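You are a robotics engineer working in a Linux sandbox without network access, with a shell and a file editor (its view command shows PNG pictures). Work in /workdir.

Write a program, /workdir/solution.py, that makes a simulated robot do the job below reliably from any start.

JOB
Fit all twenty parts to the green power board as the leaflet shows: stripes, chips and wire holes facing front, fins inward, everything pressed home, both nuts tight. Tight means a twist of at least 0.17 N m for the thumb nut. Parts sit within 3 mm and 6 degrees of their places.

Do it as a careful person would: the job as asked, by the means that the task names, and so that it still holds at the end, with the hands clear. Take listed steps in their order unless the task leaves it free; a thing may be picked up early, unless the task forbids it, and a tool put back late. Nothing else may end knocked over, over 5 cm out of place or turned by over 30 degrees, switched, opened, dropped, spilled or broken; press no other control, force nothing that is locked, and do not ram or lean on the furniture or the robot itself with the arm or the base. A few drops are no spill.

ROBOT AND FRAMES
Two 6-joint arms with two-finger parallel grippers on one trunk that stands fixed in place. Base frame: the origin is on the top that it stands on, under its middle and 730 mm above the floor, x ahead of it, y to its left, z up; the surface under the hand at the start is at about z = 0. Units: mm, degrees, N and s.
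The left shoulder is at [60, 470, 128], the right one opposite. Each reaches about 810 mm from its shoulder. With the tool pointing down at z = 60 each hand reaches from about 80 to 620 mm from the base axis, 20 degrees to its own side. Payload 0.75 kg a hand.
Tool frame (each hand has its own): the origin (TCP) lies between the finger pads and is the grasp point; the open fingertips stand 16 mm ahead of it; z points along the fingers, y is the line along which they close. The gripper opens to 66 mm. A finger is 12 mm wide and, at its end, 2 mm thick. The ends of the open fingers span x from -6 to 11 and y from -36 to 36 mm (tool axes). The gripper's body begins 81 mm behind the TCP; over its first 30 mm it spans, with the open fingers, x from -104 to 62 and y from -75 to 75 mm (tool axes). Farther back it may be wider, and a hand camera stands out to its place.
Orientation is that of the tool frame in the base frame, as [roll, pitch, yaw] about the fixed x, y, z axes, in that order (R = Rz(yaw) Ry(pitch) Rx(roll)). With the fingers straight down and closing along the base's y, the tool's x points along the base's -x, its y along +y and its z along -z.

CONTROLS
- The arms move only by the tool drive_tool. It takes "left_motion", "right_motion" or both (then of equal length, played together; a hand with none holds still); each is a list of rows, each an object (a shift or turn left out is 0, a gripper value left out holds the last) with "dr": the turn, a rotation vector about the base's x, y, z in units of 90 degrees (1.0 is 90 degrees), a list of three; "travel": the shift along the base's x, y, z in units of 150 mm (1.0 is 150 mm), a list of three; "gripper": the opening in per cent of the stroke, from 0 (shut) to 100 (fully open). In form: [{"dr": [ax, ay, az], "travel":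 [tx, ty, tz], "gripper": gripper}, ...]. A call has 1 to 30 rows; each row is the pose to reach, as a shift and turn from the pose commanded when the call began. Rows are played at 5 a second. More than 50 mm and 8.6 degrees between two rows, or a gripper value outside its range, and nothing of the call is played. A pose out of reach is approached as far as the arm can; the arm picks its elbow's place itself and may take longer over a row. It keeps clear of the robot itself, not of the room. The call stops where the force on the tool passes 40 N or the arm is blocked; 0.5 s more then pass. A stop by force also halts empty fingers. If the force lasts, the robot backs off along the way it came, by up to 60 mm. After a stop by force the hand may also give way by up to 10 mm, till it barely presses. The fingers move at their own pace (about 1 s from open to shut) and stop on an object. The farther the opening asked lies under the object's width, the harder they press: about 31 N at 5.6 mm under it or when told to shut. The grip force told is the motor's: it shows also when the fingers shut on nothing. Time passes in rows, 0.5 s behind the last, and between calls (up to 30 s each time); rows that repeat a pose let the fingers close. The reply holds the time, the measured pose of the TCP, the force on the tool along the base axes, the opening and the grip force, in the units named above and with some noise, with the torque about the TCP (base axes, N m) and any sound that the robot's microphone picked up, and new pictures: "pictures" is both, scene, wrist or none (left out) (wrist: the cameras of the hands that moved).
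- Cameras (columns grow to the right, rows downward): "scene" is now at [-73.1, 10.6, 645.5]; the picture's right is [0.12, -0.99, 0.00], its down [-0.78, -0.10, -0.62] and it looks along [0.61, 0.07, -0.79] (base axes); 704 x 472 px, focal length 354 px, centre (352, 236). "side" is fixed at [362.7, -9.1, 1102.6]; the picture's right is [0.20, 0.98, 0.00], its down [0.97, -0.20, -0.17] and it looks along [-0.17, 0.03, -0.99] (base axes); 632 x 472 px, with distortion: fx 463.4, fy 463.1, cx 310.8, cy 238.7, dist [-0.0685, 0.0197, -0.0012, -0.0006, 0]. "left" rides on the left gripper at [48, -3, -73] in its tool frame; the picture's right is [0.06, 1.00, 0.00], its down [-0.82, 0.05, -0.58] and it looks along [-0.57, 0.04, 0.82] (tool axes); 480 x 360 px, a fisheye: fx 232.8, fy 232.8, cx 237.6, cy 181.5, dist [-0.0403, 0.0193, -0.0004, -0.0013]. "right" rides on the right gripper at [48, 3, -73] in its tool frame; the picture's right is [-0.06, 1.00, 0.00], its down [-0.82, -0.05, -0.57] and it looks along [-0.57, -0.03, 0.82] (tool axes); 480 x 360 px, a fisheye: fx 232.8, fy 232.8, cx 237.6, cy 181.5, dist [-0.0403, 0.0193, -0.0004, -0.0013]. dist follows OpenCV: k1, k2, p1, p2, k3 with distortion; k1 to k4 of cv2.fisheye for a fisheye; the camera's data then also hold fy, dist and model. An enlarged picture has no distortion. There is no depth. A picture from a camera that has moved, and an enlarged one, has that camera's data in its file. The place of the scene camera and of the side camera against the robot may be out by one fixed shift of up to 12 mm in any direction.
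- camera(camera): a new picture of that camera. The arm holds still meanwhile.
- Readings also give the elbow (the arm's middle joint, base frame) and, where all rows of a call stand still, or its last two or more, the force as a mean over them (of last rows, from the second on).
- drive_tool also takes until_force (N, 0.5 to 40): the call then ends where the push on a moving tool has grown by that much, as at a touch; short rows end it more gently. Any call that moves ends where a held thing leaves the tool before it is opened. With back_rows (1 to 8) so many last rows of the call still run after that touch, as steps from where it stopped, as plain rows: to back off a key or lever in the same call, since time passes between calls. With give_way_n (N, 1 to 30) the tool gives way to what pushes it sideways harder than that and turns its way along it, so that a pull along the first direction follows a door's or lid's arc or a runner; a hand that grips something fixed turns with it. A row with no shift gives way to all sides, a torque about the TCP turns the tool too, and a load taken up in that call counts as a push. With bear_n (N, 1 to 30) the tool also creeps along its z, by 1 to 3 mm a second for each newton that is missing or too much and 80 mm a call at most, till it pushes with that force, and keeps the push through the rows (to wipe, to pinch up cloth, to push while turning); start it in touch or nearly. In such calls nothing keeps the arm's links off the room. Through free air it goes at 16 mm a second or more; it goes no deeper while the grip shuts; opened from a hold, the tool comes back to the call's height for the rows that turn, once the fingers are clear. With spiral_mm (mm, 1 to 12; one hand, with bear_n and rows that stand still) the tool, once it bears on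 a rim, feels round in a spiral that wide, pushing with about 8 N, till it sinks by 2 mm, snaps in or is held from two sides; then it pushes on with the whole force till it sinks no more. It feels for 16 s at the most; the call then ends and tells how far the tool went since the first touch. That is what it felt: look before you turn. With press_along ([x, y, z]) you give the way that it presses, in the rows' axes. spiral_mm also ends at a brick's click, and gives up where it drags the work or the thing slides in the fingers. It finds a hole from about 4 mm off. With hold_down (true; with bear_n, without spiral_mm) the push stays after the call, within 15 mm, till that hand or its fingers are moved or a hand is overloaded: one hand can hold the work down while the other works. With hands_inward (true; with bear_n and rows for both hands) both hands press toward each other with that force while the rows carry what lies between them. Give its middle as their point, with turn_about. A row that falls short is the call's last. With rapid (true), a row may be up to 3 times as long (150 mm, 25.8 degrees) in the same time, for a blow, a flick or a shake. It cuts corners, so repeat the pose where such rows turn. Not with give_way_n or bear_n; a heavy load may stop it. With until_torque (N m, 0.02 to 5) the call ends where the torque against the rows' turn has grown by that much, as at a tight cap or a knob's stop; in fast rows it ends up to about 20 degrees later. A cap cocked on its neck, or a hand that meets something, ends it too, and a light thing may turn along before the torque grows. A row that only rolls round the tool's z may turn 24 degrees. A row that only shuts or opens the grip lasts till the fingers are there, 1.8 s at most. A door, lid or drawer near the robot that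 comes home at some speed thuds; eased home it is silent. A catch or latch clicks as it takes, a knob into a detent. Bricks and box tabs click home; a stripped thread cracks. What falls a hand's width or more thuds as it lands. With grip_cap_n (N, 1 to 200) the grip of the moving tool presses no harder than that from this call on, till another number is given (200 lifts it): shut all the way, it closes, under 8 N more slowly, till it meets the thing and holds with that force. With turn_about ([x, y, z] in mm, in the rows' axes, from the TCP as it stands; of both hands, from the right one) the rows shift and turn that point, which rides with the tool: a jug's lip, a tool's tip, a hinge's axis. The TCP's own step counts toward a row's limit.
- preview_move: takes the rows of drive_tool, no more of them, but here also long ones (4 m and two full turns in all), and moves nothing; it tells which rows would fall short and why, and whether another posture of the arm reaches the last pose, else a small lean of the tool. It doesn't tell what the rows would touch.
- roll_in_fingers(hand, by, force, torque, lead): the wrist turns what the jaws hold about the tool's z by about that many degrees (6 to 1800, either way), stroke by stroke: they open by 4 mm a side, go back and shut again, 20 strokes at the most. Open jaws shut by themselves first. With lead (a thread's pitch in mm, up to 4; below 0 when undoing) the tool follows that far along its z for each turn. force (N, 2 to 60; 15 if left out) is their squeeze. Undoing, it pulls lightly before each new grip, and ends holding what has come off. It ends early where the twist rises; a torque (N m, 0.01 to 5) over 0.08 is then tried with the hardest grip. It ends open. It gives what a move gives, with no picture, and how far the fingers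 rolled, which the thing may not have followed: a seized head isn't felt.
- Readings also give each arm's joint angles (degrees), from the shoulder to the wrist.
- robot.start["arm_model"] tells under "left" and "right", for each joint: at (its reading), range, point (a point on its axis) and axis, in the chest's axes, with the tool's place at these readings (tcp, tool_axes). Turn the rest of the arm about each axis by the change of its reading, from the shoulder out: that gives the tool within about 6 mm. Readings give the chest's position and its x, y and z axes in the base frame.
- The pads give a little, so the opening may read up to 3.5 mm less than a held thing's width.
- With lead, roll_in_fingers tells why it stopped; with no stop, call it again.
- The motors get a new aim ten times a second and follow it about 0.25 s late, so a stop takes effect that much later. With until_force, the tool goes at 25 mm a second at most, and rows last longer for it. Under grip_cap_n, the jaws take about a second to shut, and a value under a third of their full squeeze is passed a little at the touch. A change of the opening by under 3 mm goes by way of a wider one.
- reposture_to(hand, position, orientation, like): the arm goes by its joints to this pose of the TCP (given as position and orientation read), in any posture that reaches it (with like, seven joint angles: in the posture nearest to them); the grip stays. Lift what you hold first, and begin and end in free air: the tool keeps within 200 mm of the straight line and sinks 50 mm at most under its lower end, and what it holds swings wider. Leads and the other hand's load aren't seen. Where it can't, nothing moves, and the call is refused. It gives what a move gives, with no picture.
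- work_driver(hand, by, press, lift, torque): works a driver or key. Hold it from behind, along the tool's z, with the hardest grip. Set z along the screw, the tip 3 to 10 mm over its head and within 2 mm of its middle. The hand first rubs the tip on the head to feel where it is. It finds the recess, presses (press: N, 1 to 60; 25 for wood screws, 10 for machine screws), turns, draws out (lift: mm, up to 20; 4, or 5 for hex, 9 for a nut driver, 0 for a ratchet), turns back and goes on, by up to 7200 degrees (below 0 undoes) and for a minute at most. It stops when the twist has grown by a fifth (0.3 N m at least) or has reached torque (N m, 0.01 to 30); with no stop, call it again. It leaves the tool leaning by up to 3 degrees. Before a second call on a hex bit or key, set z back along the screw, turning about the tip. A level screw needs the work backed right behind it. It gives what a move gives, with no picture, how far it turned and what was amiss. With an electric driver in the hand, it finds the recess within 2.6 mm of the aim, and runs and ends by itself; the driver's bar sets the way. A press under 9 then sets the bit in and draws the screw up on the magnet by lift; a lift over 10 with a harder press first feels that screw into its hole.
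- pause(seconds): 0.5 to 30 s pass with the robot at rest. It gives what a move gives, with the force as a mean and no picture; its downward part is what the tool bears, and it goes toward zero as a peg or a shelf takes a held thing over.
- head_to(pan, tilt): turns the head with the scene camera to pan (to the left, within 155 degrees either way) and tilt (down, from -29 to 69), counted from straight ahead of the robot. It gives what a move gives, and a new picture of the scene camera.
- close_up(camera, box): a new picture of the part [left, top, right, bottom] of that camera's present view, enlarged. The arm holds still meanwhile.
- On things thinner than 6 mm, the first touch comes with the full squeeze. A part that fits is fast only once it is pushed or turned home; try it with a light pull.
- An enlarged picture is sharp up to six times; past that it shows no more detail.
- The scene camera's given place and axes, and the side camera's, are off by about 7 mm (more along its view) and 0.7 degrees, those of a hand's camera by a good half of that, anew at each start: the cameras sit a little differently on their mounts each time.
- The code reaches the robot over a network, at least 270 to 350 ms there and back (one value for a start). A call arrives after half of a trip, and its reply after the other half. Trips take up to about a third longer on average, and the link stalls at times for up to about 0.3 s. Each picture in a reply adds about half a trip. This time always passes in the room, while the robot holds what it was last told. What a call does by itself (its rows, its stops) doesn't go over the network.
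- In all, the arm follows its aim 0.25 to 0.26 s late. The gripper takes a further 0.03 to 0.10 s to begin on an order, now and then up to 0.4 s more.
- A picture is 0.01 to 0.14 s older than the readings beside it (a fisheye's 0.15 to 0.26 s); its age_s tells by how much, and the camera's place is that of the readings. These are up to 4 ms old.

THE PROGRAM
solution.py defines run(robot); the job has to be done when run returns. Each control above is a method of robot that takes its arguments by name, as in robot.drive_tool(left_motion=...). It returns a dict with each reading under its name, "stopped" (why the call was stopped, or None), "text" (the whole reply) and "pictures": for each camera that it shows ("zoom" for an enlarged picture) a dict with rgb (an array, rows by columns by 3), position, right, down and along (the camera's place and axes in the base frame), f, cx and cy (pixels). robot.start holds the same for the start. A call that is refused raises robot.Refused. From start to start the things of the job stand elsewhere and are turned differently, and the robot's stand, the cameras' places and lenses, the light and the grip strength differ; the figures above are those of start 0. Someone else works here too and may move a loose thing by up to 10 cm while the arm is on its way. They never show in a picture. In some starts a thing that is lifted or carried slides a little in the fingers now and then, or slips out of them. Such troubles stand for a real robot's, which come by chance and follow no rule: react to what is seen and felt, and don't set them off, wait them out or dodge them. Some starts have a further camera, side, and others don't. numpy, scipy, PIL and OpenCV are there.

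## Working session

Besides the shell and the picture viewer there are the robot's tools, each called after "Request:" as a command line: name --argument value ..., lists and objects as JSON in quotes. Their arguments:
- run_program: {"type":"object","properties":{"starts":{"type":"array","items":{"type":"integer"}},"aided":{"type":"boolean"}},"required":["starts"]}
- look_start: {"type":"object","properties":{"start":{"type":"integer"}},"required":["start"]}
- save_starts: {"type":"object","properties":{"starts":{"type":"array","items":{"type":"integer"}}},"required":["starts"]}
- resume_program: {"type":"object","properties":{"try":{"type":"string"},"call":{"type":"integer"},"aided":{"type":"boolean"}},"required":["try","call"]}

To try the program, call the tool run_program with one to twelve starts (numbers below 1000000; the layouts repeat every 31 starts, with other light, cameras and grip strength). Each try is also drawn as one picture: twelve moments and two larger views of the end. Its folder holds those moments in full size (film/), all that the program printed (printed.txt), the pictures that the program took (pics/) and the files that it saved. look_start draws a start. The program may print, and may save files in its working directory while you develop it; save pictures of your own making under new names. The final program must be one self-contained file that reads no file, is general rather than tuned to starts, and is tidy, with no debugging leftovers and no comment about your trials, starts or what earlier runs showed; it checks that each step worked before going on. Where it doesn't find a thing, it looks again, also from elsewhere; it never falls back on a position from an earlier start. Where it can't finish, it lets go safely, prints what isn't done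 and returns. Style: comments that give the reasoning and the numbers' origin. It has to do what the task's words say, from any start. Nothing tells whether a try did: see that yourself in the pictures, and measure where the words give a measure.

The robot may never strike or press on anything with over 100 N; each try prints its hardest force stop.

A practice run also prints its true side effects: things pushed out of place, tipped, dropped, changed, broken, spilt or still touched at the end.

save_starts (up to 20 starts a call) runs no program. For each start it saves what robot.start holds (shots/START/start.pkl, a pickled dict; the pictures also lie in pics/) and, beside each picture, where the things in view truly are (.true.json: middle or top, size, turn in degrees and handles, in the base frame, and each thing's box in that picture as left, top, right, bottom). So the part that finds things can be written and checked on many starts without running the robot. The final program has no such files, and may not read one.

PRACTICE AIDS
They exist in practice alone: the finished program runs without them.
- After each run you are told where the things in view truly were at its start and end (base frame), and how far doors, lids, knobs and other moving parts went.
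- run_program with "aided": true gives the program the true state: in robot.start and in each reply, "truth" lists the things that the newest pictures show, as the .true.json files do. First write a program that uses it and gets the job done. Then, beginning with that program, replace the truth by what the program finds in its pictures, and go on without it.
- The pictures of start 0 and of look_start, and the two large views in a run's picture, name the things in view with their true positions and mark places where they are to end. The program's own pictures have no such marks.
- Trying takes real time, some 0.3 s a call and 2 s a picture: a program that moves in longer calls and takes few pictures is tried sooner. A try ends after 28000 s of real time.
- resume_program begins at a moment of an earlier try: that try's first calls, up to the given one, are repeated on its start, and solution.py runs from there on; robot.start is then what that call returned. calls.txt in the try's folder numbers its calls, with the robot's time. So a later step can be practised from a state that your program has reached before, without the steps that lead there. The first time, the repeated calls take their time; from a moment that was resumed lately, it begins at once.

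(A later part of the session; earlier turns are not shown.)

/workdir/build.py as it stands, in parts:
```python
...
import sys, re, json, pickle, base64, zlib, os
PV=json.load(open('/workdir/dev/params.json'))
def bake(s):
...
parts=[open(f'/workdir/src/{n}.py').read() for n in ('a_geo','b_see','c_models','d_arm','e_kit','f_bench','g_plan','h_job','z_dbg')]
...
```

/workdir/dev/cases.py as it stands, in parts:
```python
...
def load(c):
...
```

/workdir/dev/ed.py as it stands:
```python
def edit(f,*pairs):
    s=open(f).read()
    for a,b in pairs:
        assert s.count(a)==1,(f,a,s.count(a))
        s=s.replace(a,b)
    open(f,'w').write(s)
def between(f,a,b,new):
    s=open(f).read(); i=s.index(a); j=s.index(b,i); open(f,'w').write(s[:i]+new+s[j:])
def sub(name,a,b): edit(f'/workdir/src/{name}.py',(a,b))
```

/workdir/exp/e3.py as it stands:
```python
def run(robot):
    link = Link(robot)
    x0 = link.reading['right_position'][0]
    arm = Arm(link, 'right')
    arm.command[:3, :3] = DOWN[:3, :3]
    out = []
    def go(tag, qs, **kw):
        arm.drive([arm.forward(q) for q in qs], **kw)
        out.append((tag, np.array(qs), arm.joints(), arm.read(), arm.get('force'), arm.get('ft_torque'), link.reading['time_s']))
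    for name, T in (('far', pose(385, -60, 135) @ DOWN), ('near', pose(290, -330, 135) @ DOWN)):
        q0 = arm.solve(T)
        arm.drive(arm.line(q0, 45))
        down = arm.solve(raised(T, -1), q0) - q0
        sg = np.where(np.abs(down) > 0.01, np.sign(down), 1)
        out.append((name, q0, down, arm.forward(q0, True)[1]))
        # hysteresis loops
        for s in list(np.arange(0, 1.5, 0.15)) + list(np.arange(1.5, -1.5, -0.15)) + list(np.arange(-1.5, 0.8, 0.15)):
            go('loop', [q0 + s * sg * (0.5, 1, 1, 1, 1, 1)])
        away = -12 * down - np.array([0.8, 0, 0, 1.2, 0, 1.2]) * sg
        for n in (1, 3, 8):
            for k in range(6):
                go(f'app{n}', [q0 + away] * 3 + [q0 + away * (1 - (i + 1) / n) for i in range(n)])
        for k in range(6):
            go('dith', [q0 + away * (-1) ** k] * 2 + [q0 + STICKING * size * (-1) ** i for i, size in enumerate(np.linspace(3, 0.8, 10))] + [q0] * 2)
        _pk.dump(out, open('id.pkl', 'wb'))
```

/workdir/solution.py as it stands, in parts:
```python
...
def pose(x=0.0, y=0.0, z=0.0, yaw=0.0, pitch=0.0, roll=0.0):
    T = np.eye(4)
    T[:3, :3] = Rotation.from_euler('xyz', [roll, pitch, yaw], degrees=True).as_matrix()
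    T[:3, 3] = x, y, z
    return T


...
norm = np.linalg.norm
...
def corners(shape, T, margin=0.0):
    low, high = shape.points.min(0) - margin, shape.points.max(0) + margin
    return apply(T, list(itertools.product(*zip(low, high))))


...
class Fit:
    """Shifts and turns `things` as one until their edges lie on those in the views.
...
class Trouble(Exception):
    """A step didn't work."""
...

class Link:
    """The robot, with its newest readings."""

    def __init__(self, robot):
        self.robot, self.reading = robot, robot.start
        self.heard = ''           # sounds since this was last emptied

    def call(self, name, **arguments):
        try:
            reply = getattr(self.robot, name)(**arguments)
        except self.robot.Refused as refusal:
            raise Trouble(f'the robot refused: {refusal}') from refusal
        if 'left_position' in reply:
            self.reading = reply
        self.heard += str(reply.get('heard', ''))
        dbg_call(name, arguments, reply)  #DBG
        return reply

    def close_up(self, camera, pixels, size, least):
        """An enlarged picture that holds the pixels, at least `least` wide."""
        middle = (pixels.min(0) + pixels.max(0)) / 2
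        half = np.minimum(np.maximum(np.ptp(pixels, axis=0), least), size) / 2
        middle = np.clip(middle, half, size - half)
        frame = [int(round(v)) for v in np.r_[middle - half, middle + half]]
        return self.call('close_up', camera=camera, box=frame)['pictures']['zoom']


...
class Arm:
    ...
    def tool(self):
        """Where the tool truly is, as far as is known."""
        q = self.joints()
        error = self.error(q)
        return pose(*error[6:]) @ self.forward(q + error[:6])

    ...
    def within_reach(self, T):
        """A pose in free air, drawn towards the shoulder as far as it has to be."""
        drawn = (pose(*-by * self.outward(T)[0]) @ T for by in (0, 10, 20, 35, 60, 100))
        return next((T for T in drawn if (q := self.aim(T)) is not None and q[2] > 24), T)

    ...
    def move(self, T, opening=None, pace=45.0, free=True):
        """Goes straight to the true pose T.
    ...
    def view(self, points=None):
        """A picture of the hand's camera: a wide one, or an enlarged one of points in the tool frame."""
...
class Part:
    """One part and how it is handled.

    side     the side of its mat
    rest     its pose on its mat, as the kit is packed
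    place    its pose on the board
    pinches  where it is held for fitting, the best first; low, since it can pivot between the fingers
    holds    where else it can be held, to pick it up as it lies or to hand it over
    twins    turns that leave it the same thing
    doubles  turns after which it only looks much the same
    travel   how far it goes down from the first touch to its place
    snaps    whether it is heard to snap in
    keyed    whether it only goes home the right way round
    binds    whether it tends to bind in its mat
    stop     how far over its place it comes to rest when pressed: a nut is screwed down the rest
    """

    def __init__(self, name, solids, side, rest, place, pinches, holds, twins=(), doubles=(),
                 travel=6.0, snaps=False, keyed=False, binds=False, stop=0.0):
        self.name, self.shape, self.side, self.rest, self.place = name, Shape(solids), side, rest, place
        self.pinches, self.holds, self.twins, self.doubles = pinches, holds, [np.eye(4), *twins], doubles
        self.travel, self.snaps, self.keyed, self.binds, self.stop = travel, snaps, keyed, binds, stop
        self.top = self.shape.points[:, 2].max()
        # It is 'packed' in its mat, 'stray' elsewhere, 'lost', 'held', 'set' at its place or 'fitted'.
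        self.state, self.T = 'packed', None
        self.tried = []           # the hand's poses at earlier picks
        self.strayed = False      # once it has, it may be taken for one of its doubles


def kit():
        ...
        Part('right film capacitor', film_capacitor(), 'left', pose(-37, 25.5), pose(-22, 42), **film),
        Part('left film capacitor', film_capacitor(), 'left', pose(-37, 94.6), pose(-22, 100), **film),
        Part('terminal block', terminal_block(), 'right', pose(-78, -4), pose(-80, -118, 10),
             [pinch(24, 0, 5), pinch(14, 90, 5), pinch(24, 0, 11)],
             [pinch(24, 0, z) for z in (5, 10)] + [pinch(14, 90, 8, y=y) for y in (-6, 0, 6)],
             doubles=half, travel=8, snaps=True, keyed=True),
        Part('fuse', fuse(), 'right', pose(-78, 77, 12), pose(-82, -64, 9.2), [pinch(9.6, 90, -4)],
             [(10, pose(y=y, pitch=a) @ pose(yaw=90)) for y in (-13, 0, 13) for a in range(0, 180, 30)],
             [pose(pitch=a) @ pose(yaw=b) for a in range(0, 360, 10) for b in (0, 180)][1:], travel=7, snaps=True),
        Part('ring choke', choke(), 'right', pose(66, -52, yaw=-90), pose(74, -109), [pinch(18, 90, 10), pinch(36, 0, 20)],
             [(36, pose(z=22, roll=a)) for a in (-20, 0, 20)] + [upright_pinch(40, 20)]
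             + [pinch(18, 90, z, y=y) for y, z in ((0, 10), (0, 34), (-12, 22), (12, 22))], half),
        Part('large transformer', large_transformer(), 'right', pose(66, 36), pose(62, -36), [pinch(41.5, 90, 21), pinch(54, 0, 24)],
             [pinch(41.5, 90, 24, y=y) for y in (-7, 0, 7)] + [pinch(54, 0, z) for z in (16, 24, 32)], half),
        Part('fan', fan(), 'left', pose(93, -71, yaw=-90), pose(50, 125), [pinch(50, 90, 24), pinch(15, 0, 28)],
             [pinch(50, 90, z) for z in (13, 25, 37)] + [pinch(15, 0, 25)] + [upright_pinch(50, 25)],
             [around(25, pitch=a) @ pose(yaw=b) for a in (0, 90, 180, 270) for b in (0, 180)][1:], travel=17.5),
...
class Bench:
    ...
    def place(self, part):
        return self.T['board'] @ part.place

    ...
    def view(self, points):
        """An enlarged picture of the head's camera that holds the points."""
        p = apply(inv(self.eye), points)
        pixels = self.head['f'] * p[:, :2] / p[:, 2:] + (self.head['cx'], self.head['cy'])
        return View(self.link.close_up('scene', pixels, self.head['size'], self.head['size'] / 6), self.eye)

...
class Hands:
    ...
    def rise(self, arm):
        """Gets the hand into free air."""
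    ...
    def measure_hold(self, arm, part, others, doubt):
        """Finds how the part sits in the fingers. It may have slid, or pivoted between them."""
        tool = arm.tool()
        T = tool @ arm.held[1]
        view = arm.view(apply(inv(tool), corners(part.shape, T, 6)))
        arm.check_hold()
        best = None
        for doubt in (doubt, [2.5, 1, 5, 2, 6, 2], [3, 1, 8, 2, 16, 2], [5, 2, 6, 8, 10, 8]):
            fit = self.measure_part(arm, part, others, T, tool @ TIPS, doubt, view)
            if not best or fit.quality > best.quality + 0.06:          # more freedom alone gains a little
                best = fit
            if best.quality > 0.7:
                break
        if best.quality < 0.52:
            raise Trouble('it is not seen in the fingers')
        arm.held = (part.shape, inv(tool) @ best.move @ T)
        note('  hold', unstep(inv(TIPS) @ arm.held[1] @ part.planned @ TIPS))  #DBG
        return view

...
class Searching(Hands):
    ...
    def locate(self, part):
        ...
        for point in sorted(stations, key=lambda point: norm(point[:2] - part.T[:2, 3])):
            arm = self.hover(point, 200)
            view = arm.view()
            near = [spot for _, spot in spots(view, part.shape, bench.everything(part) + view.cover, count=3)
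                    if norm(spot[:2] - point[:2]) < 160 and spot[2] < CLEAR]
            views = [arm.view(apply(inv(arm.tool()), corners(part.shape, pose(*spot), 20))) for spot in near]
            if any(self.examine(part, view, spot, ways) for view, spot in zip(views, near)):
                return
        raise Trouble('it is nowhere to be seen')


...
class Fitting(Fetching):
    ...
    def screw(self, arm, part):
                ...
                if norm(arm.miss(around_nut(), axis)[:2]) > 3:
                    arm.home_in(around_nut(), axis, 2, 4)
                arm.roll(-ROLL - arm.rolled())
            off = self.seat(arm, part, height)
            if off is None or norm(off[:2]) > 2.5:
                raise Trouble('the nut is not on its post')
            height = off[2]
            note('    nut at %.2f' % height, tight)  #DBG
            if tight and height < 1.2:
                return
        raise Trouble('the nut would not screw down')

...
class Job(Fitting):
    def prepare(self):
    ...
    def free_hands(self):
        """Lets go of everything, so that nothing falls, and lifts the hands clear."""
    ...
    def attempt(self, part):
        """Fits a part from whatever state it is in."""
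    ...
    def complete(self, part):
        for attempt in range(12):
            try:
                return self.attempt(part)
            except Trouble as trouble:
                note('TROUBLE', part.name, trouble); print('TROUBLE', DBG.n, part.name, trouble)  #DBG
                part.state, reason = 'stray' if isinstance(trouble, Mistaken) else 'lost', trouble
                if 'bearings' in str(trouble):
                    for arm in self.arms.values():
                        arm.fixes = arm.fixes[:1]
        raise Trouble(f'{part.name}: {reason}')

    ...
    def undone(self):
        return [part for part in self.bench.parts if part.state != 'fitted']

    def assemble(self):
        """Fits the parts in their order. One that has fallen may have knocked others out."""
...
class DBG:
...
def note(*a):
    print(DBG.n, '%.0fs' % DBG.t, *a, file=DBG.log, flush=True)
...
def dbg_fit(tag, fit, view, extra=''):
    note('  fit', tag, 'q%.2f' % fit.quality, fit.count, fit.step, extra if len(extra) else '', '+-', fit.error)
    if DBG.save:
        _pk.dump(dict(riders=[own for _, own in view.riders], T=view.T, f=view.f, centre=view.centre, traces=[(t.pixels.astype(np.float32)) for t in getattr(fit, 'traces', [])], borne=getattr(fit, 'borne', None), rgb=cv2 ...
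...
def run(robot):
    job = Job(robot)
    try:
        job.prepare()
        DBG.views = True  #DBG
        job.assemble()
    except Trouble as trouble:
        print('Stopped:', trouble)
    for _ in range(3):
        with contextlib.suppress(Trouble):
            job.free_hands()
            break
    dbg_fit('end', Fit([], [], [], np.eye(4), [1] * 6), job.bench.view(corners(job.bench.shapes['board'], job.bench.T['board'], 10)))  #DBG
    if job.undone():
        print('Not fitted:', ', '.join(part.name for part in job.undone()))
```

```bash
cd /workdir/dev; cat > /tmp/e1.py <<'E'
import sys; sys.path.insert(0,'/workdir/dev')
from ed import *
sub('e_kit',"""    stop     how far over its place it comes to rest when pressed: a nut is screwed down the rest
""","""    stop     how far over its place it comes to rest when pressed: a nut is screwed down the rest
    plain    how plainly its edges show between the fingers: the fuse lies in their shade, and its caps mirror
""")
sub('e_kit',"""binds=False, stop=0.0):""","""binds=False, stop=0.0, plain=1.0):""")
sub('e_kit',"""        self.top = self.shape.points[:, 2].max()
""","""        self.top, self.plain = self.shape.points[:, 2].max(), plain
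""")
sub('e_kit',"""travel=7, snaps=True),""","""travel=7, snaps=True, plain=0.72),""")
sub('h_job',"""            if best.quality > 0.7:
                break
        if best.quality < 0.52:""","""            if best.quality > 0.7 * part.plain:
                break
        if best.quality < 0.52 * part.plain:""")
sub('h_job',"if tight and height < 1.2:","if tight and height < 1.8:")
sub('d_arm','''class Link:''','''class Missing(Trouble):
    """A part was looked for everywhere in vain."""


class Link:''')
sub('h_job',"raise Trouble('it is nowhere to be seen')","raise Missing('it is nowhere to be seen')")
sub('h_job',"""        for attempt in range(12):
            try:
                return self.attempt(part)
            except Trouble as trouble:
""","""        troubles = []
        while len(troubles) < 14 and sum(isinstance(trouble, Missing) for trouble in troubles) < 3:
            try:
                return self.attempt(part)
            except (Trouble, ValueError, IndexError) as trouble:          # the last two: a picture gave nothing to work on
                if not isinstance(trouble, Trouble): import traceback; print(traceback.format_exc()[-700:])  #DBG
""")
sub('h_job',"""                part.state, reason = 'stray' if isinstance(trouble, Mistaken) else 'lost', trouble
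""","""                troubles.append(trouble)
                part.state = 'stray' if isinstance(trouble, Mistaken) else 'lost'
""")
sub('h_job',"raise Trouble(f'{part.name}: {reason}')","raise Trouble(f'{part.name}: {troubles[-1]}')")
E
python /tmp/e1.py; cd ..; cat > exp/fulldrop.py <<'E'
class Dropper(Job):
    def insert(self, arm, part):
        k = self.bench.parts.index(part)
        if k not in self.plan:
            return super().insert(arm, part)
        share = self.plan.pop(k)
        self.rise(arm)
        T = arm.tool(); way = np.r_[self.bench.place(part)[:2, 3] - T[:2, 3], 0]
        if share > 0.05: arm.move(arm.within_reach(pose(*share * way) @ T))
        arm.held = None
        arm.move(arm.within_reach(pose(*(share * way + min(70, (1 - share) * norm(way)) * way / norm(way))) @ T), opening=66)
        note('DROPPED', part.name, share)
        raise Trouble('DROPPED on purpose')


def run(robot):
    job = Dropper(robot)
    rng = np.random.default_rng(int(1000 * sum(map(abs, robot.start['left_position'] + robot.start['right_position']))))
    w = np.array([1, 1, .5, .5, 1, 1, 3, 3, 1, 2, 2, 1, .5, .5, .5, .5, .5, .5, .5, .5])
    job.plan = {int(k): float(rng.uniform(0, 0.9)) for k in rng.choice(20, 3, replace=False, p=w / w.sum())}
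    note('PLAN', job.plan)
    try:
        job.prepare()
        DBG.views = True  #DBG
        job.assemble()
    except Trouble as trouble:
        print('Stopped:', trouble)
    for _ in range(3):
        with contextlib.suppress(Trouble):
            job.free_hands()
            break
    dbg_fit('end', Fit([], [], [], np.eye(4), [1] * 6), job.bench.view(corners(job.bench.shapes['board'], job.bench.T['board'], 10)))  #DBG
    if job.undone():
        print('Not fitted:', ', '.join(part.name for part in job.undone()))
E
python - <<'E'
import pickle
s=pickle.load(open('/workdir/shots/0/start.pkl','rb')) if __import__('os').path.exists('/workdir/shots/0/start.pkl') else None
print(type(s['left_position']) if s else None)
E
python build.py exp/fulldrop.py; grep -n "plain" solution.py | head -20
```

```text
<class 'list'>
429:        # Mean squared difference over the pixels in view, less most of what a colour cast explains.
445:    explains what has no model. `gain` holds one map for each of the thing's colours.
452:        plain = (expected == FOAM).all(1) | (expected == GREEN).all(1)
453:        gauge = plain if plain.sum() > 200 else np.isfinite(self.distance)
469:    """The points on the known things in front of which the lost thing is likeliest seen, and how plainly."""
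508:    """For each of twelve directions, how plainly an edge across it shows within `spread` pixels, from 0 to 1."""
513:        plain = cv2.GaussianBlur(share ** 8 * power / (power + 0.04 ** 2), (0, 0), 1)
514:        maps.append(cv2.GaussianBlur(cv2.dilate(plain, np.ones((2 * spread + 1,) * 2)), (0, 0), 2))
519:    """The same by the edges that the known things don't explain. Bare metal takes on the colours around it."""
571:def explained(view, shape, T, known):
572:    """The area that a thing at T shows, and how much better it explains the colours there than the known things do."""
584:    The first is kept unless another explains clearly more, by the worth of a few square millimetres.
601:    A pin stands out from both its sides by 0.3 to 1.2 in log colour, plain ground by less than 0.15.
1313:    plain    how plainly its edges show between the fingers: the fuse lies in their shade, and its caps mirror
1317:                 travel=6.0, snaps=False, keyed=False, binds=False, stop=0.0, plain=1.0):
1321:        self.top, self.plain = self.shape.points[:, 2].max(), plain
1368:             [pose(pitch=a) @ pose(yaw=b) for a in range(0, 360, 10) for b in (0, 180)][1:], travel=7, snaps=True, plain=0.72),
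1497:        """Places at which the head seems to see a lost part, the plainest first."""
1779:            if best.quality > 0.7 * part.plain:
1781:        if best.quality < 0.52 * part.plain:
```

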